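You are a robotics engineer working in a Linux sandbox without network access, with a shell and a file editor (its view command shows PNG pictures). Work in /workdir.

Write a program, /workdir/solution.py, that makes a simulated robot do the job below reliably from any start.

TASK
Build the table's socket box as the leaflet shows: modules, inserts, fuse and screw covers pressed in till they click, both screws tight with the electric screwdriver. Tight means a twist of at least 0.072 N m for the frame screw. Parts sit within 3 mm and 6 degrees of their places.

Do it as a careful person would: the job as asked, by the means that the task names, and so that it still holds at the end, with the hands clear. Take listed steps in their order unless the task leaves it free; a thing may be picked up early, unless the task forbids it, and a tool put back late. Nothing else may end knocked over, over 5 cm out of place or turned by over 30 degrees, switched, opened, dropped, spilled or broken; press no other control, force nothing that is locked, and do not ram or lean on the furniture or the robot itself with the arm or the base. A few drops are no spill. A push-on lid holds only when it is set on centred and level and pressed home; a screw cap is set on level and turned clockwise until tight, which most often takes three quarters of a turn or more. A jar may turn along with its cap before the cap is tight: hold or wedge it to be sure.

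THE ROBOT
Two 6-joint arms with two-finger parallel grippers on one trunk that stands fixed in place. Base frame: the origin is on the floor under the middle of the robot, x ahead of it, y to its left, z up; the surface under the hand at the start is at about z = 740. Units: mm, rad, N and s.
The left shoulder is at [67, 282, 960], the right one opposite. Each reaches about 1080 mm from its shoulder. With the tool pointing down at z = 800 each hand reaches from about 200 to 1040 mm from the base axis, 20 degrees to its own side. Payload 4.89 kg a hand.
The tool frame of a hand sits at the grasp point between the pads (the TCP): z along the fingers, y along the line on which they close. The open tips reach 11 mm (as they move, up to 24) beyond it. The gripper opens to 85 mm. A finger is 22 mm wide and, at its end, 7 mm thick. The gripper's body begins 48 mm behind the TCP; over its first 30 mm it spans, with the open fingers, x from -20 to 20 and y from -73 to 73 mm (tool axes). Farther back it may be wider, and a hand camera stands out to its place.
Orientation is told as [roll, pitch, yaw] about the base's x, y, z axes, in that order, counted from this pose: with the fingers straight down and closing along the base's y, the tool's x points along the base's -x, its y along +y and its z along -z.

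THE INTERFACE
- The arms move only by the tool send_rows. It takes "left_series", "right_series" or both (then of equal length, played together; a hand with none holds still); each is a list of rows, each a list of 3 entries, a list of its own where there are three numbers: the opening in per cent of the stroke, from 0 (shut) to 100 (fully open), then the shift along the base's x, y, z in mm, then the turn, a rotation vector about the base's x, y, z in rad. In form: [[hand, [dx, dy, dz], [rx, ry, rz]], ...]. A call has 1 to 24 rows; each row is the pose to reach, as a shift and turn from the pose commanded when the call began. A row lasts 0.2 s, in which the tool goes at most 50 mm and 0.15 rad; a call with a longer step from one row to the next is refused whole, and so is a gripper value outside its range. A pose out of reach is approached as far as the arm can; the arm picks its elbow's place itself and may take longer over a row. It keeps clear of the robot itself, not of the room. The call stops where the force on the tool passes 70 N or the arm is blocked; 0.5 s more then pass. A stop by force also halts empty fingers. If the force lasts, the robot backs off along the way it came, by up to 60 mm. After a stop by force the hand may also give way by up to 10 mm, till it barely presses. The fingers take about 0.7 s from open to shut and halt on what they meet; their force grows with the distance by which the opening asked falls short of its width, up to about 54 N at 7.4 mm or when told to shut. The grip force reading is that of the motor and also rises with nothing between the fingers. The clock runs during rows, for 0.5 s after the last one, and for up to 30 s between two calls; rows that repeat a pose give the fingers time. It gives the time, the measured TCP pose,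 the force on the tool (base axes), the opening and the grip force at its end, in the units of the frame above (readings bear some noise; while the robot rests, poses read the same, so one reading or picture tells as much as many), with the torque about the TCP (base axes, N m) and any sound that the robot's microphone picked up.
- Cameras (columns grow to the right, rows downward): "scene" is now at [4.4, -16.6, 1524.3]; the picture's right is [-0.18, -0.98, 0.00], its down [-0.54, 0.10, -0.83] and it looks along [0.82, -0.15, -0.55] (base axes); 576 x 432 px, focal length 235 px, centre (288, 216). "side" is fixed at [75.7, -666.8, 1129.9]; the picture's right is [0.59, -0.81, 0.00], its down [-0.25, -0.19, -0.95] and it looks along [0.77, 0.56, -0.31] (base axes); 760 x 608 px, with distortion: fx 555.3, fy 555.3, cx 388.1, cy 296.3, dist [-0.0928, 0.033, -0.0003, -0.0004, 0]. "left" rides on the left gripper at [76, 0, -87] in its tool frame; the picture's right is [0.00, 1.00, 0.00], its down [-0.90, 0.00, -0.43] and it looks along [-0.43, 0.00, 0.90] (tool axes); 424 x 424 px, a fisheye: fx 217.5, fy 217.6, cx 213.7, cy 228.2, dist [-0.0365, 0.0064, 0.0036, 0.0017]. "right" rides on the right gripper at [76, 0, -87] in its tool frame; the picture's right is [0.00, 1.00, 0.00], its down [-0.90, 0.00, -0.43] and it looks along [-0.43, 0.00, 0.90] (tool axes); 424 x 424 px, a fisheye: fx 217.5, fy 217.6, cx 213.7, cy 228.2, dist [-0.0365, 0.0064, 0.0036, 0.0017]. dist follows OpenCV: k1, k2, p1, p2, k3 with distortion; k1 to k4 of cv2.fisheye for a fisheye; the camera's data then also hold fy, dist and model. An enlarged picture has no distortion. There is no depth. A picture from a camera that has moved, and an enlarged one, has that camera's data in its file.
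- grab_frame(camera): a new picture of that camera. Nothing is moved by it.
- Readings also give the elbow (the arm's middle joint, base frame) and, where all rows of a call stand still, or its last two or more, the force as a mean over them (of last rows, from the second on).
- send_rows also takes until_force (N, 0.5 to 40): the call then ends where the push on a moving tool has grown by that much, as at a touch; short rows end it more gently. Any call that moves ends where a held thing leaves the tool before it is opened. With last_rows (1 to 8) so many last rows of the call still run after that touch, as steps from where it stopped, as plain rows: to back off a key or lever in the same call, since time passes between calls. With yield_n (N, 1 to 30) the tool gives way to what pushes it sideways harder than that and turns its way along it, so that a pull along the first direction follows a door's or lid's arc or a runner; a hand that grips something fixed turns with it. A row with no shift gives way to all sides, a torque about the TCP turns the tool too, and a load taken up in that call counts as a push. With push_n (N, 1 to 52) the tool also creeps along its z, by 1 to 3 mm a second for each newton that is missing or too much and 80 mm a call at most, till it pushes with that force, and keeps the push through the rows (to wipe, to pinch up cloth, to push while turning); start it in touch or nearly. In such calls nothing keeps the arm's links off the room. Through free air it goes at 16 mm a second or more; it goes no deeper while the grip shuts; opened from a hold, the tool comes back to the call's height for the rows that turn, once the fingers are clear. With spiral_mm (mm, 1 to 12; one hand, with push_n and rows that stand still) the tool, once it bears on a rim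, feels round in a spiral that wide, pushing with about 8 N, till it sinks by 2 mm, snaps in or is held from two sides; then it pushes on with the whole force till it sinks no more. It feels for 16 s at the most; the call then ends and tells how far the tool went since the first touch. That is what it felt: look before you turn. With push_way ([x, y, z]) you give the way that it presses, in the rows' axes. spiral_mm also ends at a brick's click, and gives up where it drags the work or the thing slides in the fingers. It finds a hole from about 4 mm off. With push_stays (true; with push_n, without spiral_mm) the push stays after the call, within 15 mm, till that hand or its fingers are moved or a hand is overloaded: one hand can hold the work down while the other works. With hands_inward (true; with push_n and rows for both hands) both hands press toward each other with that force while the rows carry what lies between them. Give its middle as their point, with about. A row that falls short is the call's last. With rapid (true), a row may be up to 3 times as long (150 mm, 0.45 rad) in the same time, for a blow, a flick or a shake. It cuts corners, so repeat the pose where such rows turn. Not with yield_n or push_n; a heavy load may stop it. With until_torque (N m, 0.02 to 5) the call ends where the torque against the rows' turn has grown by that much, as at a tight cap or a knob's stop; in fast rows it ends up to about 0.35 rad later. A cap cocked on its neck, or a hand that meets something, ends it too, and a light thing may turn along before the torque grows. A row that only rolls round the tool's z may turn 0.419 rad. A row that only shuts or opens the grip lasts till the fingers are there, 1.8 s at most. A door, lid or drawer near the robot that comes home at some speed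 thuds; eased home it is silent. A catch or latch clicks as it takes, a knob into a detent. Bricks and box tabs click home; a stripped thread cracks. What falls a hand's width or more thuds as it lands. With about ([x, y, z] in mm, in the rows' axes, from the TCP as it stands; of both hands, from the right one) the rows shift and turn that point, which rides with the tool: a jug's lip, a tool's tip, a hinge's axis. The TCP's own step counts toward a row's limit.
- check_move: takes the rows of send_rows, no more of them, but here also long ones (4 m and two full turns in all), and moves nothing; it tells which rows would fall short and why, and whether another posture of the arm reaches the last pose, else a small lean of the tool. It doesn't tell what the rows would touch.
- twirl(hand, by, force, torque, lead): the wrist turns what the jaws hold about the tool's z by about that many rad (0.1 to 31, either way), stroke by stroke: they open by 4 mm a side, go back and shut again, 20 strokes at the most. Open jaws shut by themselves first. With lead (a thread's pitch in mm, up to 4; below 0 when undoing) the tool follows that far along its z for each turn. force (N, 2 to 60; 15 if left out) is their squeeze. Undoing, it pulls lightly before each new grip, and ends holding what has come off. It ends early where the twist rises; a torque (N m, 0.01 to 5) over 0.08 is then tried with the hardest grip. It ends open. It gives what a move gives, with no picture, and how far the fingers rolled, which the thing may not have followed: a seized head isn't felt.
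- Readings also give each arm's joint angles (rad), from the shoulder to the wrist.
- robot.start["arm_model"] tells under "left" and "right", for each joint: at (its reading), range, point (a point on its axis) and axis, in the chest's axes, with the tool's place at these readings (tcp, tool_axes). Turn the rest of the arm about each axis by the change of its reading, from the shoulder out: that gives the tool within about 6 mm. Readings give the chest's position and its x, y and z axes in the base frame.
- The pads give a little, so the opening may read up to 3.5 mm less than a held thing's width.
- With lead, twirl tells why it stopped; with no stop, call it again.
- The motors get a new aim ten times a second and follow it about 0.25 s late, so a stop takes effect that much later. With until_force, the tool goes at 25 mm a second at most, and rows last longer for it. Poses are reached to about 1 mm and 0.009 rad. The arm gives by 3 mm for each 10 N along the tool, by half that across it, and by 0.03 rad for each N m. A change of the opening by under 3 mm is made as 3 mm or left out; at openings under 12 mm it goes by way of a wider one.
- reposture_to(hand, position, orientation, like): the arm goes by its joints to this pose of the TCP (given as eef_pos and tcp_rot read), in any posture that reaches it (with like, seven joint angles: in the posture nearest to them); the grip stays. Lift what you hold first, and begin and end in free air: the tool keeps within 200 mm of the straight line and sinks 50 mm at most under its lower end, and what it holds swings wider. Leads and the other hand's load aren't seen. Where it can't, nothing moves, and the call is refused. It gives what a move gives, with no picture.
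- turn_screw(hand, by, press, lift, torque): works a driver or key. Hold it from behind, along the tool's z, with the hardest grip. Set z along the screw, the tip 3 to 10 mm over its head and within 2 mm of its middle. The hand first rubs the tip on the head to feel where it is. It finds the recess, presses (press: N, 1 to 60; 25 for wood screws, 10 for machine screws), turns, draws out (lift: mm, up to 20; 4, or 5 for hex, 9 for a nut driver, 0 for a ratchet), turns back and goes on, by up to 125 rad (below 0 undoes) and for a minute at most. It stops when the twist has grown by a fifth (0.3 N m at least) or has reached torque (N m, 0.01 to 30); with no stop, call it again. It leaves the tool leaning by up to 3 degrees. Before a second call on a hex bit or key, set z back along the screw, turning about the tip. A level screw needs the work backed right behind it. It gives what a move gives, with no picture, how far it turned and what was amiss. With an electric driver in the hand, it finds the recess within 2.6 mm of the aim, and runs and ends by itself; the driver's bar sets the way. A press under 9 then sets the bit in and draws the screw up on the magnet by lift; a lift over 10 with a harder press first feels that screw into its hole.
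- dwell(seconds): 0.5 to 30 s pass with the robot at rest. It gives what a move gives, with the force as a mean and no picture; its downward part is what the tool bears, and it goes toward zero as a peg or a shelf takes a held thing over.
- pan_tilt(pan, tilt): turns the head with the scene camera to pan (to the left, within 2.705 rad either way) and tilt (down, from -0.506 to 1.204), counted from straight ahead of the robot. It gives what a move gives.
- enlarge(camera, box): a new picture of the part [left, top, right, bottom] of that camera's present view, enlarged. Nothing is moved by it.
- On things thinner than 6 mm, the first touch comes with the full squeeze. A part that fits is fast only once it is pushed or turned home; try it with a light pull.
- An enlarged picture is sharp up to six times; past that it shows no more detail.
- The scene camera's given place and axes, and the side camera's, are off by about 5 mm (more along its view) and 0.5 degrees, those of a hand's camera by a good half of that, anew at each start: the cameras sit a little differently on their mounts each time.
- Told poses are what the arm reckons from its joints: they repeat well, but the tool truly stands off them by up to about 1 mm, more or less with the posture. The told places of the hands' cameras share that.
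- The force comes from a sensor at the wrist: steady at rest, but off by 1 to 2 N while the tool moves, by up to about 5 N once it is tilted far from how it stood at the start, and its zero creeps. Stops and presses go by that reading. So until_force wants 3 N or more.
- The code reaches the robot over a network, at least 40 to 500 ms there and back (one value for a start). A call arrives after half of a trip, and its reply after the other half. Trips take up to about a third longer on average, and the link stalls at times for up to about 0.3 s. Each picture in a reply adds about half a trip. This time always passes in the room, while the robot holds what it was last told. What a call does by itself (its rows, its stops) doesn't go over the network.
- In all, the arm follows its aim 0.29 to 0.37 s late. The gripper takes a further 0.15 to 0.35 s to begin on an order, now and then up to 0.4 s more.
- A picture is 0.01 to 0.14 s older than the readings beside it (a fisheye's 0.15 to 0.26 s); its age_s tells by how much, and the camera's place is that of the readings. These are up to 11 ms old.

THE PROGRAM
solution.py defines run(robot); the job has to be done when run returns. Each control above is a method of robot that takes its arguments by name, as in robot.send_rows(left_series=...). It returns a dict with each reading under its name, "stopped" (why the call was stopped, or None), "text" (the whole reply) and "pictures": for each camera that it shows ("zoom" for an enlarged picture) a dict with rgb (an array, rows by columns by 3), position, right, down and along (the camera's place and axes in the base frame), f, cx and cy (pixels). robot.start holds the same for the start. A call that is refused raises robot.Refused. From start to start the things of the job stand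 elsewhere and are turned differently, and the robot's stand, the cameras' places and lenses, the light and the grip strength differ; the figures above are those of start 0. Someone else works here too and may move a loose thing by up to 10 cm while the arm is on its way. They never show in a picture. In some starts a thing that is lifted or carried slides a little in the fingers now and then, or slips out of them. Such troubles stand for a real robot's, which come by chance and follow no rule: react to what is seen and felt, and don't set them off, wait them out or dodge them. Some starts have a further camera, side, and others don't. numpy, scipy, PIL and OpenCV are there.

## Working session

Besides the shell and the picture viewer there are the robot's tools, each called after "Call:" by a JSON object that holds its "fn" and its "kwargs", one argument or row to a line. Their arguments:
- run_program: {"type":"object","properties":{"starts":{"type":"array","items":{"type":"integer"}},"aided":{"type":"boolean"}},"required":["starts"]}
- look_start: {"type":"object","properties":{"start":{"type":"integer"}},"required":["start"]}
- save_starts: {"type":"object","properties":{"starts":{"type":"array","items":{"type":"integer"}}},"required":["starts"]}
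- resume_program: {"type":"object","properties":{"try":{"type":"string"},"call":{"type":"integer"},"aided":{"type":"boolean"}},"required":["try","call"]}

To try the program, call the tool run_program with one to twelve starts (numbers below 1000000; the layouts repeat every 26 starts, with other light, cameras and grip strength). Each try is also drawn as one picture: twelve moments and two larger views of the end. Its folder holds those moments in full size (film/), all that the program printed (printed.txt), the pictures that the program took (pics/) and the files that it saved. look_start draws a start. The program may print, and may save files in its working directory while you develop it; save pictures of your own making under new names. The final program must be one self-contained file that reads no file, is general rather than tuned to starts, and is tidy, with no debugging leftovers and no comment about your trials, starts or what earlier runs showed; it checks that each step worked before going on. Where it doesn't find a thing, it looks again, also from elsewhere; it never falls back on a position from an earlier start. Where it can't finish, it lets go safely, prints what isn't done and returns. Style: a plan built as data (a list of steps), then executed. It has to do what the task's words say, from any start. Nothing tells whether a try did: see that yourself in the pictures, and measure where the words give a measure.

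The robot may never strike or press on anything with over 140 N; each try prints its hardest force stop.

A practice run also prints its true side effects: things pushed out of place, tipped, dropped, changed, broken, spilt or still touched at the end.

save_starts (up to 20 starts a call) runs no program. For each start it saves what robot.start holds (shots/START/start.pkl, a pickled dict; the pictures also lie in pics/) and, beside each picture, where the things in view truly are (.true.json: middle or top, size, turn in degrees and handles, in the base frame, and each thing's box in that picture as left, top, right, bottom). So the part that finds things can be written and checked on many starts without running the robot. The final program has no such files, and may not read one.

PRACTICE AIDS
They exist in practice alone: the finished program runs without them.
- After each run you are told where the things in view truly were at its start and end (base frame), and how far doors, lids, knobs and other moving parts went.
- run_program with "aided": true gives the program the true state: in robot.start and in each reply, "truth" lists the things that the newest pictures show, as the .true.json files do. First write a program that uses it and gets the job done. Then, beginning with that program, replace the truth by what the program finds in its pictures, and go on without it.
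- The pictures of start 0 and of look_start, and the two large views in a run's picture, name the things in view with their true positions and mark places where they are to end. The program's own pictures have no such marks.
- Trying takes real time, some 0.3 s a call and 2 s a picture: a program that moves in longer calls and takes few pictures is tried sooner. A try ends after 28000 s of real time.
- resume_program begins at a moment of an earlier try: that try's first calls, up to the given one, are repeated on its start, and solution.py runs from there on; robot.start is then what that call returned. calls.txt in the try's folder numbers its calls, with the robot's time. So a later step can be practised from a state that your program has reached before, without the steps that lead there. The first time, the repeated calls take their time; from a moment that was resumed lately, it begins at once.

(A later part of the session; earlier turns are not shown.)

```bash
cd /workdir && sed -n 1085,1125p runs/080_start98/trace.txt | cut -c1-230; echo ------; sed -n 1062,1095p runs/072_start82/trace.txt | cut -c1-230; echo -----; sed -n 1068,1095p runs/075_start94/trace.txt | cut -c1-230
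```

```text
      r n2 d[ 0.2  2.3 -9.2] at [ 790.5 -162.7  827.9] err [-0.5  -0.78  0.35] [ 4. -2. -3.] F[-2. -0.  0.] w16.0 {'until_force': 9}  
  #145 held 0.78 [-0.3 -0.  -0.3] -0.0 
  #146 confirm housing 0.77 [ 1.4 -1.1 -0.4]
  base 0.71 [0.1 0.2 0. ]
  line up [ 3.02 -0.53 -0.5 ] 0.011
      r n2 d[ 2.7 -1.1 -0.2] at [ 793.5 -163.3  827. ] err [-0.12 -0.16 -0.42] [ 4. -3. -2.] F[-2. -1. -0.] w16.0   
  #147 held 0.75 [ 0.   0.  -0.1] -0.0 
  #148 confirm housing 0.76 [-0.   0.1 -0.4]
  base 0.78 [ 0.1  0.1 -0. ]
  line up [-0.01  0.29  0.24] 0.005
      r n2 d[-0.1  0.2 -0.1] at [ 793.4 -163.3  827.1] err [-0.15 -0.38 -0.16] [ 4. -2. -1.] F[-2. -1. -0.] w16.0   
      r n8 d[  0.    0.  -10.5] at [ 793.4 -163.2  818.9] err [-0.12 -0.22  2.17] [ 3. -2. -1.] F[-2. -1.  2.] w16.0 {'until_force': 4.0} stopped in row 8 (right hand): the force on the tool changed by as much as was asked; the co
  in: touched True sunk 2.3 of 4.6 force [-2. -1.  2.] 
      r n5 d[0. 0. 0.] at [ 793.7 -163.1  818.6] err [ 0.3  0.1 -0.3] [ 0. -2. -0.] F[-7. -3. 20.] w16.0 {'push_n': 20, 'push_way': [0, 0, -1]}  
  push hard 20: sunk 2.6 [-6.8 -2.6 20.3] 
      r n5 d[0. 0. 0.] at [ 793.7 -163.1  818.6] err [0. 0. 0.] [ 0. -0. -0.] F[-9. -3. 30.] w16.0 {'push_n': 30, 'push_way': [0, 0, -1]}  
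  push hard 30: sunk 2.6 [-9.4 -2.9 29.9] 
      r n5 d[0. 0. 0.] at [ 794.  -163.   817.7] err [ 0.3  0.1 -0.9] [ 3. -1.  2.] F[-12.  -4.  39.] w16.0 {'push_n': 40, 'push_way': [0, 0, -1]}  ['heard: snap']
  push hard 40: sunk 3.5 [-11.6  -4.   39.3] heard: snap
      r n5 d[0. 0. 0.] at [ 793.9 -163.   817.8] err [-0.1  0.   0.1] [-2. -2. -2.] F[ 2. -0.  2.] w16.0 {'push_n': 3, 'push_way': [0, 0, -1]}  
      r n1 d[0. 0. 0.] at [ 794.  -162.9  816.9] err [ 0.1  0.1 -0.9] [-0.  9.  0.] F[-1. -0. -0.] w24.8   ['heard: pop']
      r n3 d[ 0.   0.  19.5] at [ 793.2 -163.1  836.6] err [-0.75 -0.15 -0.25] [-0.  4.  0.] F[-1. -1. -1.] w24.8   
      r n1 d[0. 0. 0.] at [ 793.3 -163.1  836.6] err [-0.4  -0.1  -0.16] [-0.  3.  0.] F[-1. -1. -1.] w0.0   
      r n1 d[ 0.4  3.9 -3.2] at [ 794.1 -159.9  833.4] err [ 0.07 -0.74 -0.08] [-4.  2. -1.] F[-2. -1. -0.] w0.0   
      r n1 d[-0.   0.1  0. ] at [ 793.8 -159.3  833.2] err [-0.23 -0.14 -0.28] [-4.  2. -1.] F[-2. -1. -1.] w0.0 {'until_force': 9}  
      r n11 d[  0.    0.  -13.7] at [ 794.4 -159.2  827. ] err [ 0.41 -0.02  7.27] [-3.  1. -1.] F[-2. -0.  1.] w0.0 {'until_force': 4.0} stopped in row 8 (right hand): the force on the tool changed by as much as was asked; the co
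      r n5 d[0. 0. 0.] at [ 794.6 -159.3  825.8] err [ 0.2 -0.1 -1.2] [-1. -5.  0.] F[-4. -2. 20.] w0.0 {'push_n': 20, 'push_way': [0, 0, -1]}  ['heard: snap']
  press right lean 0: first 1.2, at 20 N 0.0 [-4. -2. 20.] heard: snap
      r n2 d[-0.6  0.1  7.7] at [ 794.3 -159.4  826.2] err [ 0.27 -0.24 -7.28] [ 6. -2.  1.] F[ 2. -1.  6.] w0.0   
      r n2 d[-0.3  0.2  7.3] at [ 792.8 -158.9  830.7] err [-1.23  0.26 -2.78] [-4.  2.  1.] F[-1. -0. -0.] w0.0   ['heard: pop']
      r n2 d[ 1.2 -0.3  2.8] at [ 794.  -159.   832.8] err [-0.03  0.16 -0.68] [4. 4. 1.] F[-1.  0. -1.] w0.0   
ck 925 21 fit in the cover 2
      r n4 d[76.6 46.5  8.9] at [ 871.  -112.9  842.6] err [ 0.34 -0.28  0.6 ] [-4.  2. -1.] F[-1.  0. -0.] w0.0   
      r n3 d[ 25.7  15.7 -36.8] at [896.1 -97.1 804.9] err [-0.37 -0.12 -0.5 ] [-1.  2.  1.] F[-1.  0. -1.] w0.0 {'until_force': 9}  
  #149 inspect cover 2 0.98 lead 10.0 [ 0.5 -0.6  0. ] 
cover 2: r w16 15>15 c0.9
      r n1 d[0. 0. 0.] at [896.1 -97.1 805. ] err [-0.28 -0.09 -0.28] [-1.  1.  1.] F[-1. -0. -1.] w24.0   
      r n20 d[ 11.6 -42.1  24.8] at [ 907.9 -139.5  830.4] err [ 0.01 -0.39  0.4 ] [ 3. -3. -2.] F[-2.  0. -0.] w24.0   
      r n11 d[  6.6 -23.8  -0.1] at [ 914.7 -163.3  829.7] err [ 0.24 -0.29 -0.3 ] [ 2. -1. -3.] F[-2. -0.  0.] w24.0   
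      r n5 d[  0.3  -1.3 -48.9] at [ 914.9 -163.8  780.8] err [ 0.06  0.58 -0.26] [-2.  0. -1.] F[-1.  1. -1.] w24.0 {'until_force': 9}  
  #150 confirm cover 2 0.96 [0.2 1.3 0.1]
------
      r n9 d[  0.   0. -11.] at [ 835.3 -194.2  821. ] err [ 0.11 -0.25  5.66] [1. 0. 1.] F[-0. -0. -1.] w15.5 {'until_force': 4.0} stopped in row 7 (right hand): the force on the tool changed by as much as was asked; the commande
  in: touched True sunk -0.8 of 4.3 force [-0. -0. -1.] 
      r n5 d[0. 0. 0.] at [ 835.3 -194.3  821. ] err [ 0.  -0.1  0. ] [ 0. -0.  0.] F[-2. -1.  9.] w15.5 {'push_n': 8, 'push_way': [0, 0, -1]}  
  push 0: sunk -0.8 moved [ 0.  -0.1  0. ]  
      r n5 d[0. 0. 0.] at [ 833.6 -194.   818.4] err [-1.7  0.3 -2.6] [  7. -28.  -0.] F[ 2.  1. -1.] w15.5 {'push_n': 8, 'push_way': [0, 0, -1], 'spiral_mm': 3} stopped in row 5 (right hand): it sank and bears again, or is held f
  push 3: sunk 1.8 moved [-1.7  0.3 -2.6]  it sank and bears again, or i 
      r n5 d[0. 0. 0.] at [ 833.8 -194.1  818.1] err [ 0.2 -0.1 -0.3] [ 3. -2.  2.] F[-5.  2. 20.] w15.5 {'push_n': 20, 'push_way': [0, 0, -1]}  
  push hard 20: sunk 2.1 [-4.6  1.5 19.7] 
      r n5 d[0. 0. 0.] at [ 833.8 -194.1  818. ] err [ 0.   0.  -0.1] [ 2. -5. -0.] F[-5.  0. 30.] w15.5 {'push_n': 30, 'push_way': [0, 0, -1]}  
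  push hard 30: sunk 2.2 [-5.   0.5 30.2] 
      r n5 d[0. 0. 0.] at [ 833.6 -194.   815.7] err [-0.2  0.1 -2.3] [ 0. -2. -0.] F[-7.  0. 37.] w15.5 {'push_n': 40, 'push_way': [0, 0, -1]}  
  push hard 40: sunk 4.5 [-7.4  0.  37.2] 
      r n5 d[0. 0. 0.] at [ 833.5 -194.1  815.9] err [-0.1 -0.1  0.2] [-4.  9.  0.] F[0. 2. 3.] w15.5 {'push_n': 3, 'push_way': [0, 0, -1]}  
      r n1 d[0. 0. 0.] at [ 833.5 -194.   815.9] err [0.  0.1 0. ] [-1. -0. -2.] F[ 0.  0. -1.] w23.8   
      r n3 d[ 0.   0.  19.3] at [ 832.8 -194.   833. ] err [-0.7   0.05 -2.18] [-1.  2. -1.] F[ 0. -0. -2.] w23.8   
      r n1 d[0. 0. 0.] at [ 832.8 -194.   833. ] err [-0.47  0.03 -1.45] [-0. -1. -1.] F[ 0. -1. -2.] w0.0   
      r n1 d[ 0.9  4.3 -1.5] at [ 833.4 -189.7  830.8] err [-0.69  0.06 -1.76] [0. 3. 1.] F[-0. -0. -1.] w0.0   
      r n1 d[ 0.1 -0.   0.4] at [ 834.7 -189.9  832.2] err [ 0.61 -0.14 -0.36] [0. 3. 1.] F[-1. -0. -1.] w0.0 {'until_force': 9}  
      r n11 d[  0.    0.  -13.7] at [ 834.5 -190.   826.7] err [ 0.31 -0.21  7.9 ] [0. 2. 1.] F[-1. -1.  0.] w0.0 {'until_force': 4.0} stopped in row 7 (right hand): the force on the tool changed by as much as was asked; the comma
      r n5 d[0. 0. 0.] at [ 834.9 -189.7  826.2] err [ 0.4  0.3 -0.5] [ 0. -7. -0.] F[-3. -2. 21.] w0.0 {'push_n': 20, 'push_way': [0, 0, -1]}  
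      r n5 d[0. 0. 0.] at [ 835.1 -189.7  825.7] err [ 0.2  0.  -0.5] [ 2. -2. -0.] F[-5. -0. 30.] w0.0 {'push_n': 30, 'push_way': [0, 0, -1]}  ['heard: snap']
  press right lean 0: first 1.8, at 30 N 0.8 [-5. -0. 30.] heard: snap
      r n2 d[-1.  -0.1  6.9] at [ 835.1 -189.6  825.9] err [ 1.01  0.16 -6.66] [-3. -5.  3.] F[ 1.  1. 17.] w0.0   
      r n2 d[-1.  -0.2  6.7] at [ 833.4 -189.8  826.2] err [-0.69 -0.04 -6.36] [-1.  5. -8.] F[3. 1. 5.] w0.0   
      r n2 d[0.7 0.  6.4] at [ 832.5 -190.7  829.6] err [-1.59 -0.94 -2.96] [-1.  5.  3.] F[-0. -0. -1.] w0.0   ['heard: pop']
      r n2 d[1.6 0.9 3. ] at [ 834.5 -189.8  832.4] err [ 0.41 -0.04 -0.16] [-1.  5.  1.] F[-0. -0. -2.] w0.0   
ck 868 21 fit in the cover 2
      r n4 d[-79.5 -81.6   9.5] at [ 754.9 -271.5  841.3] err [ 0.15 -0.11 -0.7 ] [-0. -5. -2.] F[-0. -1. -2.] w0.0   
      r n2 d[ -5.6  -5.6 -33.2] at [ 749.2 -276.9  808.6] err [-0.04  0.15  0.06] [ 7. -2. -1.] F[-0. -1. -1.] w0.0 {'until_force': 9}  
  #132 inspect cover 2 0.99 lead 10.0 [ 0.6 -0.3  0.3] 
cover 2: r w16 15>15 c0.9
      r n1 d[0. 0. 0.] at [ 749.2 -276.8  808.6] err [-0.03  0.21  0.05] [-4. -1. -1.] F[-0. -1. -1.] w24.1   
      r n14 d[ -0.2 -69.7  20.4] at [ 749.  -346.3  829.2] err [-0.03  0.36  0.25] [-0.  2.  1.] F[-1.  0. -1.] w24.1   
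      r n3 d[  0.   -0.1 -47.9] at [ 749.6 -346.4  780.9] err [ 0.57  0.26 -0.16] [-0.  1.  2.] F[-1.  0. -1.] w24.1 {'until_force': 9}  
-----
  push 3: sunk 1.4 moved [-3.8  0.8 -0.1]  it sank and bears again, or i 
      r n5 d[0. 0. 0.] at [ 847.5 -260.   819.2] err [-0.8 -1.6  0.1] [  8. -14.   1.] F[-1.  1.  1.] w16.0 {'push_n': 8, 'push_way': [0, 0, -1], 'spiral_mm': 6} stopped in row 5 (right hand): it sank and bears again, or is held f
  push 6: sunk 1.2 moved [-0.8 -1.6  0.1]  it sank and bears again, or i 
      r n5 d[0. 0. 0.] at [ 847.8 -259.6  818.9] err [ 0.3  0.4 -0.3] [ 0. -4.  1.] F[-7.  0. 21.] w16.0 {'push_n': 20, 'push_way': [0, 0, -1]}  
  push hard 20: sunk 1.5 [-6.6  0.2 21. ] 
      r n5 d[0. 0. 0.] at [ 847.9 -259.6  818.7] err [ 0.1  0.  -0.2] [ 0. -2. -0.] F[-9.  0. 30.] w16.0 {'push_n': 30, 'push_way': [0, 0, -1]}  
  push hard 30: sunk 1.7 [-8.8  0.1 29.8] 
      r n5 d[0. 0. 0.] at [ 847.9 -259.4  818.2] err [ 0.   0.2 -0.5] [ 2. -1. -0.] F[-12.  -0.  39.] w16.0 {'push_n': 40, 'push_way': [0, 0, -1]}  
  push hard 40: sunk 2.2 [-11.6  -0.4  38.9] 
      r n5 d[0. 0. 0.] at [ 847.8 -259.4  818.5] err [-0.1  0.   0.3] [-2.  5.  0.] F[-1.  1.  2.] w16.0 {'push_n': 3, 'push_way': [0, 0, -1]}  
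      r n1 d[0. 0. 0.] at [ 848.  -259.4  817.3] err [ 0.2  0.  -1.2] [-0.  0.  0.] F[-0.  1.  0.] w23.6   
      r n4 d[ 0.   0.  20.8] at [ 847.6 -259.4  837.9] err [-0.3  0.  -0.8] [0. 0. 0.] F[-0.  1. -0.] w23.9   
      r n1 d[0. 0. 0.] at [ 847.6 -259.4  837.8] err [-0.2   0.   -0.63] [-0.  0.  0.] F[-0.  1. -1.] w0.0   
      r n1 d[ 0.6  3.3 -5.5] at [ 848.1 -256.1  832.8] err [-0.21  0.04 -0.01] [-1. -0.  1.] F[-0.  0.  0.] w0.0   
      r n1 d[ 0. -0.  0.] at [ 848.1 -256.   832.3] err [-0.21  0.14 -0.51] [-1.  2.  1.] F[-0.  0.  0.] w0.0 {'until_force': 9}  
      r n11 d[  0.    0.  -13.7] at [ 848.4 -255.9  827. ] err [0.12 0.21 7.98] [-1.  1. -1.] F[-1.  1.  1.] w0.0 {'until_force': 4.0} stopped in row 6 (right hand): the force on the tool changed by as much as was asked; the comma
      r n5 d[0. 0. 0.] at [ 848.5 -255.8  826.4] err [ 0.1  0.1 -0.6] [-1. -4. -0.] F[-6. -0. 19.] w0.0 {'push_n': 20, 'push_way': [0, 0, -1]}  
      r n5 d[0. 0. 0.] at [ 848.8 -255.6  826. ] err [ 0.3  0.2 -0.4] [-2. -1.  2.] F[-9. -0. 30.] w0.0 {'push_n': 30, 'push_way': [0, 0, -1]}  ['heard: snap']
  press right lean 0: first 1.9, at 30 N 0.9 [-9. -0. 30.] heard: snap
      r n2 d[-0.5 -0.5  6.8] at [ 848.7 -255.6  826.2] err [ 0.39  0.54 -6.61] [-0. -4.  1.] F[-2.  2. 16.] w0.0   
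      r n2 d[-0.4 -0.5  6.6] at [ 848.7 -255.8  826.5] err [ 0.39  0.34 -6.31] [3. 4. 1.] F[1. 2. 5.] w0.0   
      r n2 d[-0.4 -0.3  6.3] at [ 847.4 -256.9  830. ] err [-0.91 -0.76 -2.81] [ 1.  7. -5.] F[-1.  1.  0.] w0.0   ['heard: pop']
      r n2 d[0.9 0.8 2.8] at [ 848.2 -256.9  833.2] err [-0.11 -0.76  0.39] [ 2. -2.  0.] F[-1.  0. -0.] w0.0   
      r n4 d[ 0.  0. 30.] at [ 847.9 -256.8  863. ] err [-0.36 -0.28 -0.  ] [ 1. -1.  0.] F[0. 0. 0.] w0.0   
      r n15 d[-388.1 -193.4  187. ] at [ 460.  -449.3 1049.6] err [ 0.   0.7 -0.4] [-1. -3.  3.] F[-0.  0.  0.] w0.0   
      l n2 d[0. 0. 0.] at [ 460.6  449.7 1049.8] err [ 0.53 -0.2  -0.13] [-2.  1.  0.] F[-0. -0. -1.] w0.0   
ck 897 end
```

```bash
cd /workdir && ls runs/080_start98 runs/080_start98/film; ls runs | tail -40; cat src/05_dev.py; cat dev/r2.py dev/res.sh
```

```text
runs/080_start98:
calls.txt
ck112.pkl
ck139.pkl
ck167.pkl
ck191.pkl
ck34.pkl
ck344.pkl
ck454.pkl
ck503.pkl
ck543.pkl
ck59.pkl
ck592.pkl
ck620.pkl
ck651.pkl
ck718.pkl
ck754.pkl
ck826.pkl
ck85.pkl
ck857.pkl
ck875.pkl
ck890.pkl
ck925.pkl
ck961.pkl
d000.jpg
d000.pkl
d001.jpg
d001.pkl
d002.jpg
d002.pkl
d003.jpg
d003.pkl
d004.jpg
d004.pkl
d005.jpg
d005.pkl
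d006.jpg
d006.pkl
d007.jpg
d007.pkl
d008.jpg
d008.pkl
d009.jpg
d009.pkl
d010.jpg
d010.pkl
d011.jpg
d011.pkl
d012.jpg
d012.pkl
d013.jpg
d013.pkl
d014.jpg
d014.pkl
d015.jpg
d015.pkl
d016.jpg
d016.pkl
d017.jpg
d017.pkl
d018.jpg
d018.pkl
d019.jpg
d019.pkl
d020.jpg
d020.pkl
d021.jpg
d021.pkl
d022.jpg
d022.pkl
d023.jpg
d023.pkl
d024.jpg
d024.pkl
d025.jpg
d025.pkl
d026.jpg
d026.pkl
d027.jpg
d027.pkl
d028.jpg
d028.pkl
d029.jpg
d029.pkl
d030.jpg
d030.pkl
d031.jpg
d031.pkl
d032.jpg
d032.pkl
d033.jpg
d033.pkl
d034.jpg
d034.pkl
d035.jpg
d035.pkl
d036.jpg
d036.pkl
d037.jpg
d037.pkl
d038.jpg
d038.pkl
d039.jpg
d039.pkl
d040.jpg
d040.pkl
d041.jpg
d041.pkl
d042.jpg
d042.pkl
d043.jpg
d043.pkl
d044.jpg
d044.pkl
d045.jpg
d045.pkl
d046.jpg
d046.pkl
d047.jpg
d047.pkl
d048.jpg
d048.pkl
d049.jpg
d049.pkl
d050.jpg
d050.pkl
d051.jpg
d051.pkl
d052.jpg
d052.pkl
d053.jpg
d053.pkl
d054.jpg
d054.pkl
d055.jpg
d055.pkl
d056.jpg
d056.pkl
d057.jpg
d057.pkl
d058.jpg
d058.pkl
d059.jpg
d059.pkl
d060.jpg
d060.pkl
d061.jpg
d061.pkl
d062.jpg
d062.pkl
d063.jpg
d063.pkl
d064.jpg
d064.pkl
d065.jpg
d065.pkl
d066.jpg
d066.pkl
d067.jpg
d067.pkl
d068.jpg
d068.pkl
d069.jpg
d069.pkl
d070.jpg
d070.pkl
d071.jpg
d071.pkl
d072.jpg
d072.pkl
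d073.jpg
d073.pkl
d074.jpg
d074.pkl
d075.jpg
d075.pkl
d076.jpg
d076.pkl
d077.jpg
d077.pkl
d078.jpg
d078.pkl
d079.jpg
d079.pkl
d080.jpg
d080.pkl
d081.jpg
d081.pkl
d082.jpg
d082.pkl
d083.jpg
d083.pkl
d084.jpg
d084.pkl
d085.jpg
d085.pkl
d086.jpg
d086.pkl
d087.jpg
d087.pkl
d088.jpg
d088.pkl
d089.jpg
d089.pkl
d090.jpg
d090.pkl
d091.jpg
d091.pkl
d092.jpg
d092.pkl
d093.jpg
d093.pkl
d094.jpg
d094.pkl
d095.jpg
d095.pkl
d096.jpg
d096.pkl
d097.jpg
d097.pkl
d098.jpg
d098.pkl
d099.jpg
d099.pkl
d100.jpg
d100.pkl
d101.jpg
d101.pkl
d102.jpg
d102.pkl
d103.jpg
d103.pkl
d104.jpg
d104.pkl
d105.jpg
d105.pkl
d106.jpg
d106.pkl
d107.jpg
d107.pkl
d108.jpg
d108.pkl
d109.jpg
d109.pkl
d110.jpg
d110.pkl
d111.jpg
d111.pkl
d112.jpg
d112.pkl
d113.jpg
d113.pkl
d114.jpg
d114.pkl
d115.jpg
d115.pkl
d116.jpg
d116.pkl
d117.jpg
d117.pkl
d118.jpg
d118.pkl
d119.jpg
d119.pkl
d120.jpg
d120.pkl
d121.jpg
d121.pkl
d122.jpg
d122.pkl
d123.jpg
d123.pkl
d124.jpg
d124.pkl
d125.jpg
d125.pkl
d126.jpg
d126.pkl
d127.jpg
d127.pkl
d128.jpg
d128.pkl
d129.jpg
d129.pkl
d130.jpg
d130.pkl
d131.jpg
d131.pkl
d132.jpg
d132.pkl
d133.jpg
d133.pkl
d134.jpg
d134.pkl
d135.jpg
d135.pkl
d136.jpg
d136.pkl
d137.jpg
d137.pkl
d138.jpg
d138.pkl
d139.jpg
d139.pkl
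d140.jpg
d140.pkl
d141.jpg
d141.pkl
d142.jpg
d142.pkl
d143.jpg
d143.pkl
d144.jpg
d144.pkl
d145.jpg
d145.pkl
d146.jpg
d146.pkl
d147.jpg
d147.pkl
d148.jpg
d148.pkl
d149.jpg
d149.pkl
d150.jpg
d150.pkl
d151.jpg
d151.pkl
d152.jpg
d152.pkl
film
film.png
pics
printed.txt
solution.py
trace.txt

runs/080_start98/film:
00_0s.png
01_69s.png
02_122s.png
03_176s.png
04_278s.png
05_440s.png
06_684s.png
07_892s.png
08_1108s.png
09_1298s.png
10_1599s.png
11_1868s.png
075_start86
075_start87
075_start88
075_start89
075_start90
075_start91
075_start92
075_start93
075_start94
075_start95
075_start96
075_start97
076_start63
077_start63
078_start63
079_start63
080_start100
080_start101
080_start102
080_start103
080_start104
080_start105
080_start106
080_start107
080_start108
080_start109
080_start98
080_start99
081_start110
081_start111
081_start112
081_start113
081_start114
081_start115
081_start116
081_start117
081_start118
081_start119
081_start120
081_start121
VERBOSE = 1
DEBUG = []
def note(text, level=1):
    if level <= VERBOSE: print(text)
def describe(m):
    def lean(t): return round(math.degrees(math.acos(min(1,-t[2,2])))*(1 if t[2,0]>=0 else -1))
    return f"{m.side[0]} w{m.grasp.widths:.0f} {lean(m.source@m.grasp.tools)}>{lean(m.target@m.grasp.tools)} c{m.cost:.1f}"+("" if m.arrives else f" via {m.target[:2,3].round(0)} z{m.target[2,2]:.0f}")
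SHOTS = []
def shot(label, view, shape, guess, place):
    import pickle
    p = view.picture
    im = cv2.resize((255 * (p.rgb / 255.) ** 0.75).astype('u1'), None, fx=1.5, fy=1.5, interpolation=cv2.INTER_CUBIC)
    pts, ac, w = view.outline(shape, place)
    for q, ww in zip(p.project(pts), w):
        cv2.circle(im, tuple(np.round(((q + .5) * 1.5 - .5) * 8).astype(int)), 7, (255, 255, 0) if ww > 0.5 else (0, 255, 255), -1, cv2.LINE_AA, 3)
    im = np.ascontiguousarray(im[::-1, ::-1]); n = len(SHOTS); SHOTS.append(label)
    cv2.putText(im, f'{n} {label}', (4, 22), 0, 0.75, (0, 255, 255), 2)
    cv2.imwrite(f'd{n:03d}.jpg', im[:, :, ::-1], [cv2.IMWRITE_JPEG_QUALITY, 85])
    pickle.dump(dict(label=label, picture=dict(rgb=p.rgb, place=p.place, f=p.f, centre=p.centre, tool=p.tool, opening=p.opening, table=p.table),
                     blockers=(view.blockers.poses, view.blockers.halves), edges=shape.edges.astype('f4'), spots=shape.spots.astype('f4'), colours=shape.colours,
                     boxes=(shape.boxes.poses, shape.boxes.halves), guess=guess, place=place), open(f'd{n:03d}.pkl', 'wb'))
    return n
def note(text, level=1):
    open('trace.txt', 'a').write(text + '\n')
    if level <= VERBOSE: print(text)
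def trace(arm, goal, rows, options):
    note(f"      {arm.side[0]} n{len(rows)} d{np.round(rows[-1][1], 1)} at {arm.tool[:3, 3].round(1)} err {(arm.tool - goal)[:3, 3].round(2)} {(1000 * turn_vector(arm.tool[:3, :3] @ goal[:3, :3].T)).round(0)} F{arm.force.round(0)} w{arm.opening} {options or ''} {arm.stopped or ''} {[l for l in arm.text.splitlines() if l.startswith('heard')] or ''}", 9)
class Counting:
    def __init__(s, robot, n=0): s._r, s.n, s.start, s.Refused, s.last = robot, n, robot.start, robot.Refused, robot.start
    def __getattr__(s, name):
        f = getattr(s._r, name)
        def g(**k):
            r = f(**k); s.n += 1; s.last = r
            for t in r.get('truth') or []: TRUTH[t['name'] + str(t.get('id', ''))] = t
            return r
        return g
TRUTH = {}
def checkpoint(b, label):
    import pickle
    n = b.arms['left'].robot.n
    st = dict(things={k: (None if t.base is None else getattr(t.base, 'name', None) or t.base.side, t.seat) for k, t in b.things.items()},
              arms={s: {k: (v.name if k == 'held' and v else v) for k, v in a.__dict__.items() if k != 'robot'} for s, a in b.arms.items()},
              on_table=b.top.on_table, n=n, head=dict(b.head.whole.__dict__), flags={k: {f: v for f, v in t.__dict__.items() if f not in ('kind', 'base', 'seat')} for k, t in b.things.items()})
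    pickle.dump(st, open(f'ck{n}.pkl', 'wb')); note(f'ck {n} {label}', 2)
def restore(robot, run, n):
    import pickle, glob
    st = pickle.load(open(glob.glob(f"/workdir/runs/{run}/ck{n}.pkl")[-1], 'rb'))
    robot = Counting(robot, n)
    b = Bench.__new__(Bench); b.things = {k: Thing(k) for k in THINGS}; b.arms = {}
    for s, d in st['arms'].items():
        a = b.arms[s] = Arm.__new__(Arm); a.__dict__.update(d); a.robot = robot; a.heard = ''; a.torque = getattr(a, 'torque', np.zeros(3)); a.held = a.held and b.things[a.held]
    for k, (base, seat) in st['things'].items():
        b[k].base, b[k].seat = base and (b.things.get(base) or b.arms[base]), seat
    for k, f in st.get('flags', {}).items(): b[k].__dict__.update(f)
    import re
    lay = int(re.search(r'start(\d+)', run).group(1))
    b.head = Head.__new__(Head); b.head.robot = robot
    if 'head' in st: b.head.whole = st['head']
    else:
        lens = pickle.load(open(f'/workdir/shots/{lay}/start.pkl', 'rb'))['pictures']['scene']
        b.head.whole = Picture(np.asarray(lens["rgb"]), camera_place(lens), lens["f"], np.array([lens["cx"], lens["cy"]]))
    if isinstance(b.head.whole, dict): b.head.whole = Picture(**b.head.whole)
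    b.top = TopView.__new__(TopView); b.top.on_table = st['on_table']
    return b
def true_of(arm, thing, place):
    ts = arm.robot.last.get('truth') or []
    ts = [t for t in ts if 'centre' in t]
    if not ts: return ''
    t = min(ts, key=lambda t: np.linalg.norm(np.array(t['centre']) - place[:3, 3]))
    d = np.array(t['centre']) - place[:3, 3]
    return f"true-est {d.round(1)} tilt {t.get('tilt')}/{np.degrees(np.arccos(np.clip(place[2, 2], -1, 1))):.0f}" if np.linalg.norm(d) < 25 else ''
VERBOSE=1
def run(robot):
    b=restore(robot,RUN,CK) if RUN else Bench(Counting(robot))
    if 'FIX' in globals(): exec(FIX)
    for k,st in list(enumerate(PLAN))[FROM:UPTO]:
        if b.top is not None: checkpoint(b,f'{k} {st}')
        if not carry_out(b,st): print('FAILED at',k,st); break
    else: print('ALL DONE')
    for arm in b.arms.values():
        withdraw(b, arm)
    checkpoint(b,'end')
# usage: res.sh file RUN CK [extra python]
cd /workdir; (echo; echo "RUN,CK='$2',$3"; echo "$4") > /tmp/res.py; sh dev/mk.sh $1 /tmp/res.py
```

```bash
cd /workdir && tail -30 runs/080_start98/printed.txt | cut -c1-250; tail -12 runs/080_start98/calls.txt | cut -c1-250; ls runs/080_start98/pics | tail -12; ls runs/080_start98/pics | wc -l
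```

```text
fit carrier the grey carrier: the fingers missed the blue insert
ALL DONE
950 1843.3 s send_rows
951 1844.6 s send_rows
952 1849.3 s send_rows
953 1852.2 s send_rows
954 1856.2 s send_rows
955 1858.5 s send_rows
956 1860.2 s send_rows
957 1861.3 s send_rows
958 1862.4 s send_rows
959 1863.5 s send_rows
960 1865.0 s send_rows
961 1868.3 s send_rows
956_zoom.json
956_zoom.png
961_zoom.json
961_zoom.png
970_zoom.json
970_zoom.png
972_zoom.json
972_zoom.png
992_zoom.json
992_zoom.png
997_zoom.json
997_zoom.png
330
```

```bash
cd /workdir && for r in runs/072_* runs/075_* runs/080_*; do echo "== $r"; awk '/^ck .* 20 fit/{f=1} f' $r/trace.txt | grep -E "in: touched|push hard|press |pop|^ck|cover [12]:" | sed -E 's/.*(heard: pop).*/   POP/' | cut -c1-90 | tr '\n' '|' | sed -E 's/ +/ /g; s/push hard/ph/g; s/heard: //g; s/in: touched//g; s/force \[[^]]*\]//g; s/ck [0-9]+ 2[01] fit in the cover/\n  C/g; s/cover [12]: [lr] w16//g; s/\[[^]]*\]//g'; echo; done | cut -c1-260
```

```text
== runs/072_start74

== runs/072_start75

  C 1| 0>0 c0.5|  True sunk -0.2 of 4.3  | ph 20: sunk 2.6  | ph 30: sunk 2.7  | ph 40: sunk 4.5  snap| press right lean 0: first -0.3, at 20 N -0.7  |
  C 2| 30>30 c1.8|  True sunk -2.6 of 4.0  | 0>0 c0.5|  True sunk -1.8 of 4.7  | ph 20: sunk 1.1  | ph 30: sunk 1.3  | ph 40: sunk 3.2  snap| press left lean 0: first 1.3, at 20 N 0.9  |ck 1012 end|
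== runs/072_start76

  C 1| 0>0 c0.5|  True sunk -1.4 of 4.4  | ph 20: sunk 1.4  | ph 30: sunk 1.6  | ph 40: sunk 2.1  | press right lean 0: first 2.1, at 30 N 0.4  snap|
  C 2| 30>30 c1.7|  False sunk 2.7 of 4.1  | ph 20: sunk 2.9  | ph 30: sunk 3.0  | ph 40: sunk 3.6  snap| press left lean 0: first -1.5, at 20 N -1.9  |ck 1050 end|
== runs/072_start77

  C 1| 30>30 c1.4|  False sunk 1.8 of 3.5  | ph 20: sunk 2.0  | ph 30: sunk 2.0  | ph 40: sunk 2.8  snap| POP| press left lean 15: first 1.9, at 20 N 0.8  |
  C 2| 0>0 c0.5|  False sunk 3.0 of 4.6  | ph 20: sunk 3.3  | ph 30: sunk 3.3  | ph 40: sunk 4.9  snap| press right lean 0: first -0.6, at 20 N -0.9  |ck 963 end|
== runs/072_start78

== runs/072_start79

  C 1| 15>15 c0.9|  True sunk 1.9 of 4.5  | ph 20: sunk 2.2  | ph 30: sunk 3.4  snap| press right lean 15: first 0.1, at 20 N -0.6  |
  C 2| 30>30 c1.8|  False sunk 2.1 of 3.7  | ph 20: sunk 3.2  snap| press left lean 0: first -1.4, at 20 N -1.8  |ck 914 end|
== runs/072_start80

  C 1| 0>0 c0.5|  True sunk 2.0 of 4.5  | ph 20: sunk 2.2  | ph 30: sunk 3.0  snap| press right lean 0: first 0.5, at 20 N 0.1  |
  C 2| 15>15 c0.8|  True sunk 1.7 of 4.8  | ph 20: sunk 2.0  | ph 30: sunk 2.2  | ph 40: sunk 5.8  snap| press right lean 15: first 0.6, at 20 N 0.1  |ck 923 end|
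== runs/072_start81

  C 1| 0>0 c0.5|  True sunk -0.4 of 4.8  | POP| POP|
  C 2| 0>0 c2.3 via  z1| 0>0 c0.5|  True sunk -0.5 of 4.4  | press left lean 0: first 0.4, at 20 N -0.1  |ck 945 end|
== runs/072_start82

  C 1| 0>0 c0.5|  True sunk -0.8 of 4.3  | ph 20: sunk 2.1  | ph 30: sunk 2.2  | ph 40: sunk 4.5  | press right lean 0: first 1.8, at 30 N 0.8  snap| POP|
  C 2| 15>15 c0.9|  True sunk 1.0 of 4.7  | ph 20: sunk 5.2  snap| press left lean 0: first -1.8, at 20 N -2.2  |ck 904 end|
== runs/072_start83

  C 1| 0>0 c0.5|  True sunk 2.2 of 4.1  | ph 20: sunk 2.5  | ph 30: sunk 2.6  | ph 40: sunk 5.8  snap| press right lean 0: first 0.1, at 20 N -0.2  |
  C 2| 15>15 c0.9|  True sunk 3.3 of 4.9  | ph 20: sunk 3.5  | ph 30: sunk 3.6  | ph 40: sunk 6.2  snap| press left lean 0: first 0.4, at 20 N -0.0  |ck 873 end|
== runs/072_start84

  C 1| 0>0 c0.5|  True sunk 1.5 of 4.6  | ph 20: sunk 2.9  snap| press right lean 0: first 1.2, at 20 N 0.8  |
  C 2| 30>30 c1.4|  True sunk 0.2 of 4.1  | ph 20: sunk 2.8  | ph 30: sunk 2.9  | ph 40: sunk 5.9  snap| POP| press left lean 0: first 0.8, at 20 N 0.2  |ck 898 end|
== runs/072_start85

  C 1| 0>0 c0.5|  True sunk 2.0 of 4.9  | ph 20: sunk 2.3  | ph 30: sunk 2.6  | ph 40: sunk 6.1  snap| POP| press right lean 0: first 1.6, at 20 N 0.1  snap|
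  C 2| 0>0 c0.6|  True sunk 2.2 of 4.5  | ph 20: sunk 3.5  snap| press right lean 0: first 0.0, at 20 N -0.3  |ck 898 end|
== runs/075_start86

  C 1| 15>15 c0.9|  True sunk -0.8 of 4.8  | press left lean 0: first 0.1, at 20 N -0.3  |
  C 2| 0>0 c0.5|  True sunk -0.3 of 5.1  | press right lean 0: first 0.3, at 20 N -0.1  |ck 900 end|
== runs/075_start87

  C 1| 0>0 c0.5|  True sunk 1.1 of 4.4  | ph 20: sunk 2.5  snap| press right lean 0: first 1.1, at 20 N 0.7  |
  C 2| 15>15 c0.9|  True sunk 3.0 of 4.8  | ph 20: sunk 3.3  | ph 30: sunk 3.4  | ph 40: sunk 4.4  snap| press left lean 0: first -1.4, at 20 N -1.8  |ck 1100 end|
== runs/075_start88

== runs/075_start89

  C 1| 15>15 c0.9|  True sunk 0.9 of 4.7  | ph 20: sunk 4.2  | ph 30: sunk 4.4  | ph 40: sunk 4.9  snap| POP| press left lean 0: first -0.4, at 20 N -1.5  |
  C 2| 0>0 c0.5|  True sunk -0.0 of 5.1  | ph 20: sunk 2.9  | ph 30: sunk 3.1  | ph 40: sunk 4.4  snap| press right lean 0: first -0.1, at 20 N -0.5  |ck 825 end|
== runs/075_start90

  C 1| 0>0 c0.5|  True sunk -1.2 of 4.9  | ph 20: sunk 2.0  | ph 30: sunk 3.2  snap| press right lean 0: first 0.8, at 20 N 0.4  |
  C 2| 30>30 c1.8|  False sunk 3.0 of 4.3  | ph 20: sunk 3.2  | ph 30: sunk 3.4  | ph 40: sunk 4.3  snap| press left lean 0: first -1.1, at 20 N -1.5  |ck 1052 end|
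== runs/075_start91

  C 1| 0>0 c0.5|  True sunk 1.1 of 4.5  | ph 20: sunk 1.5  | ph 30: sunk 1.7  | ph 40: sunk 3.4  snap| press right lean 0: first 1.0, at 20 N 0.6  |
  C 2| 0>0 c0.5|  True sunk 1.6 of 4.3  | ph 20: sunk 2.0  | ph 30: sunk 2.0  | ph 40: sunk 4.4  snap| press left lean 0: first 0.3, at 20 N -0.1  |ck 967 end|
== runs/075_start92

  C 1| 0>0 c0.5|  True sunk -0.3 of 4.6  | ph 20: sunk 2.8  | ph 30: sunk 3.3  | ph 40: sunk 5.5  snap| press right lean 0: first 0.5, at 20 N 0.1  |
  C 2| 15>15 c0.9|  True sunk 1.2 of 4.6  | ph 20: sunk 1.5  | ph 30: sunk 1.7  | ph 40: sunk 4.6  snap| POP| press left lean 0: first 3.2, at 52 N 1.0  snap|ck 1183 end|
== runs/075_start93

  C 1| 0>0 c0.5|  True sunk -1.7 of 5.3  | ph 20: sunk 1.2  | ph 30: sunk 2.4  snap| press left lean 0: first 0.9, at 20 N 0.5  |
  C 2| -15>-15 c1.1|  True sunk 2.0 of 4.7  | ph 20: sunk 3.1  snap| press right lean 0: first 0.2, at 20 N -0.1  |ck 877 end|
== runs/075_start94

  C 1| 15>15 c0.9|  True sunk 0.5 of 4.6  | ph 20: sunk 3.7  | ph 30: sunk 4.5  snap| press right lean 15: first -1.1, at 20 N -1.6  |
  C 2| 0>0 c0.5|  True sunk -1.2 of 4.3  | ph 20: sunk 1.5  | ph 30: sunk 1.7  | ph 40: sunk 2.2  | press right lean 0: first 1.9, at 30 N 0.9  snap| POP|ck 897 end|
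== runs/075_start95

  C 1| 0>0 c0.5|  True sunk -0.1 of 4.6  | press right lean 0: first -0.2, at 20 N -0.6  |
  C 2| 0>0 c0.6|  True sunk -2.0 of 4.3  | 0>0 c0.5|  True sunk -1.1 of 5.1  | ph 20: sunk 1.9  | ph 30: sunk 2.1  | ph 40: sunk 4.2  snap| press left lean 0: first 1.2, at 20 N 0.9  |ck 984 end|
== runs/075_start96

  C 1| 15>15 c0.9|  True sunk 0.1 of 4.5  | ph 20: sunk 3.0  | ph 30: sunk 4.8  snap| press left lean 0: first -0.9, at 20 N -1.3  |
  C 2| 0>0 c0.5|  True sunk -2.1 of 4.3  | 0>0 c0.5|  True sunk -2.6 of 4.5  | 0>0 c0.5|  True sunk -2.3 of 4.9  | 0>0 c0.5|  True sunk 1.1 of 5.0  | ph 20: sunk 1.4  | ph 30: sunk 3.2  snap| press right lean 0: first 1.5, at 20 N 1.1  |ck 1055 end|
== runs/075_start97

  C 1| 0>0 c0.5|  True sunk 2.1 of 4.8  | ph 20: sunk 3.2  snap| press right lean 0: first 0.1, at 20 N -0.3  |
  C 2| 30>30 c1.4|  True sunk -0.0 of 4.0  | 0>0 c0.5|  True sunk 1.2 of 4.8  | ph 20: sunk 1.7  | ph 30: sunk 2.9  snap| press left lean 0: first 1.1, at 20 N 0.7  |ck 961 end|
== runs/080_start100

  C 1| 0>0 c0.5|  True sunk -1.9 of 4.8  | ph 20: sunk 3.7  snap| press right lean 0: first -0.6, at 20 N -1.3  |
  C 2| 30>30 c1.4|  True sunk 3.1 of 4.0  | ph 20: sunk 4.2  snap| press left lean 0: first -0.7, at 20 N -1.2  |ck 1305 end|
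== runs/080_start101

  C 1| 0>0 c0.5|  True sunk -0.8 of 4.2  | ph 20: sunk 2.7  | ph 30: sunk 3.0  | ph 40: sunk 5.9  | press right lean 0: first 0.6, at 30 N -0.6  snap|
  C 2| 30>30 c2.1|  False sunk 2.7 of 4.2  | ph 20: sunk 3.0  | ph 30: sunk 3.9  snap| press left lean 0: first -0.5, at 20 N -0.8  |ck 928 end|
== runs/080_start102

  C 1| 0>0 c0.5|  True sunk -0.8 of 4.8  | press right lean 0: first -0.6, at 20 N -1.0  |
  C 2| 30>30 c1.7|  False sunk 3.4 of 4.2  | ph 20: sunk 3.8  | ph 30: sunk 4.5  snap| press left lean 0: first -0.9, at 20 N -1.2  |ck 867 end|
== runs/080_start103

  C 1| 30>30 c1.4|  False sunk 2.5 of 3.9  | ph 20: sunk 2.8  | ph 30: sunk 2.7  | ph 40: sunk 4.6  | press left lean 15: first 2.6, at 30 N 1.4  snap|
  C 2| 0>0 c0.5|  True sunk 2.0 of 4.3  | ph 20: sunk 3.0  snap| press right lean 0: first 0.2, at 20 N -0.2  |ck 922 end|
== runs/080_start104

  C 1| 0>0 c0.6|  True sunk 1.5 of 4.4  | ph 20: sunk 1.8  | ph 30: sunk 2.0  | ph 40: sunk 3.4  snap| POP| press right lean 0: first 2.0, at 20 N 0.5  snap|
  C 2| 15>15 c0.9|  True sunk -0.3 of 4.4  | ph 20: sunk 4.0  snap| press right lean 15: first -0.4, at 20 N -0.9  |ck 1081 end|
== runs/080_start105

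  C 1| 15>15 c0.9|  True sunk -0.6 of 4.8  | press right lean 15: first -0.1, at 20 N -0.6  |
  C 2| 30>30 c1.5|  True sunk -0.0 of 3.9  | ph 20: sunk 3.5  snap| press left lean 0: first 0.0, at 20 N -0.4  |ck 844 end|
== runs/080_start106

  C 1| 0>0 c0.5|  True sunk 1.2 of 4.5  | ph 20: sunk 1.6  | ph 30: sunk 1.7  | ph 40: sunk 5.0  snap| press right lean 0: first 0.4, at 20 N 0.0  |
  C 2| 15>15 c0.8|  True sunk 1.8 of 4.6  | ph 20: sunk 2.1  | ph 30: sunk 2.2  | ph 40: sunk 5.1  snap| press right lean 15: first -0.1, at 20 N -0.4  |ck 907 end|
== runs/080_start107

  C 1| 0>0 c0.5|  True sunk 1.3 of 4.5  | ph 20: sunk 1.6  | ph 30: sunk 1.6  | ph 40: sunk 2.5  snap| POP| press right lean 0: first 1.0, at 20 N -0.5  snap|
  C 2| 0>0 c2.3 via  z1| 0>0 c0.5|  True sunk -1.0 of 4.1  | press left lean 0: first -0.7, at 20 N -1.1  |ck 1314 end|
== runs/080_start108

  C 1| 0>0 c0.5|  True sunk 2.0 of 4.9  | ph 20: sunk 2.2  | ph 30: sunk 3.4  snap| press right lean 0: first 0.3, at 20 N -0.1  |
  C 2| 15>15 c0.9|  True sunk 0.3 of 4.8  | ph 20: sunk 3.7  | ph 30: sunk 4.0  snap| POP| press left lean 0: first 0.2, at 20 N -1.3  snap|ck 890 end|
== runs/080_start109

  C 1| 0>0 c0.5|  True sunk -0.2 of 4.8  | ph 20: sunk 3.9  snap| press right lean 0: first 0.2, at 20 N -0.1  |
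  C 2| 15>15 c0.9|  True sunk -1.3 of 4.9  | ph 20: sunk 3.2  | ph 30: sunk 4.1  snap| press left lean 0: first -1.0, at 20 N -1.4  |ck 998 end|
== runs/080_start98

  C 1| 0>0 c0.5|  True sunk 2.3 of 4.6  | ph 20: sunk 2.6  | ph 30: sunk 2.6  | ph 40: sunk 3.5  snap| POP| press right lean 0: first 1.2, at 20 N 0.0  snap| POP|
  C 2| 15>15 c0.9|  True sunk 1.7 of 4.9  | ph 20: sunk 1.9  | ph 30: sunk 2.0  | ph 40: sunk 3.8  snap| press left lean 0: first 0.6, at 20 N 0.3  |ck 961 end|
== runs/080_start99

  C 1| 0>0 c0.5|  True sunk -1.2 of 4.3  | ph 20: sunk 4.2  snap| press right lean 0: first -0.7, at 20 N -1.1  |
  C 2| 30>30 c1.4|  True sunk 2.1 of 4.1  | ph 20: sunk 2.4  | ph 30: sunk 3.8  snap| press left lean 0: first -0.4, at 20 N -0.8  |ck 935 end|
```

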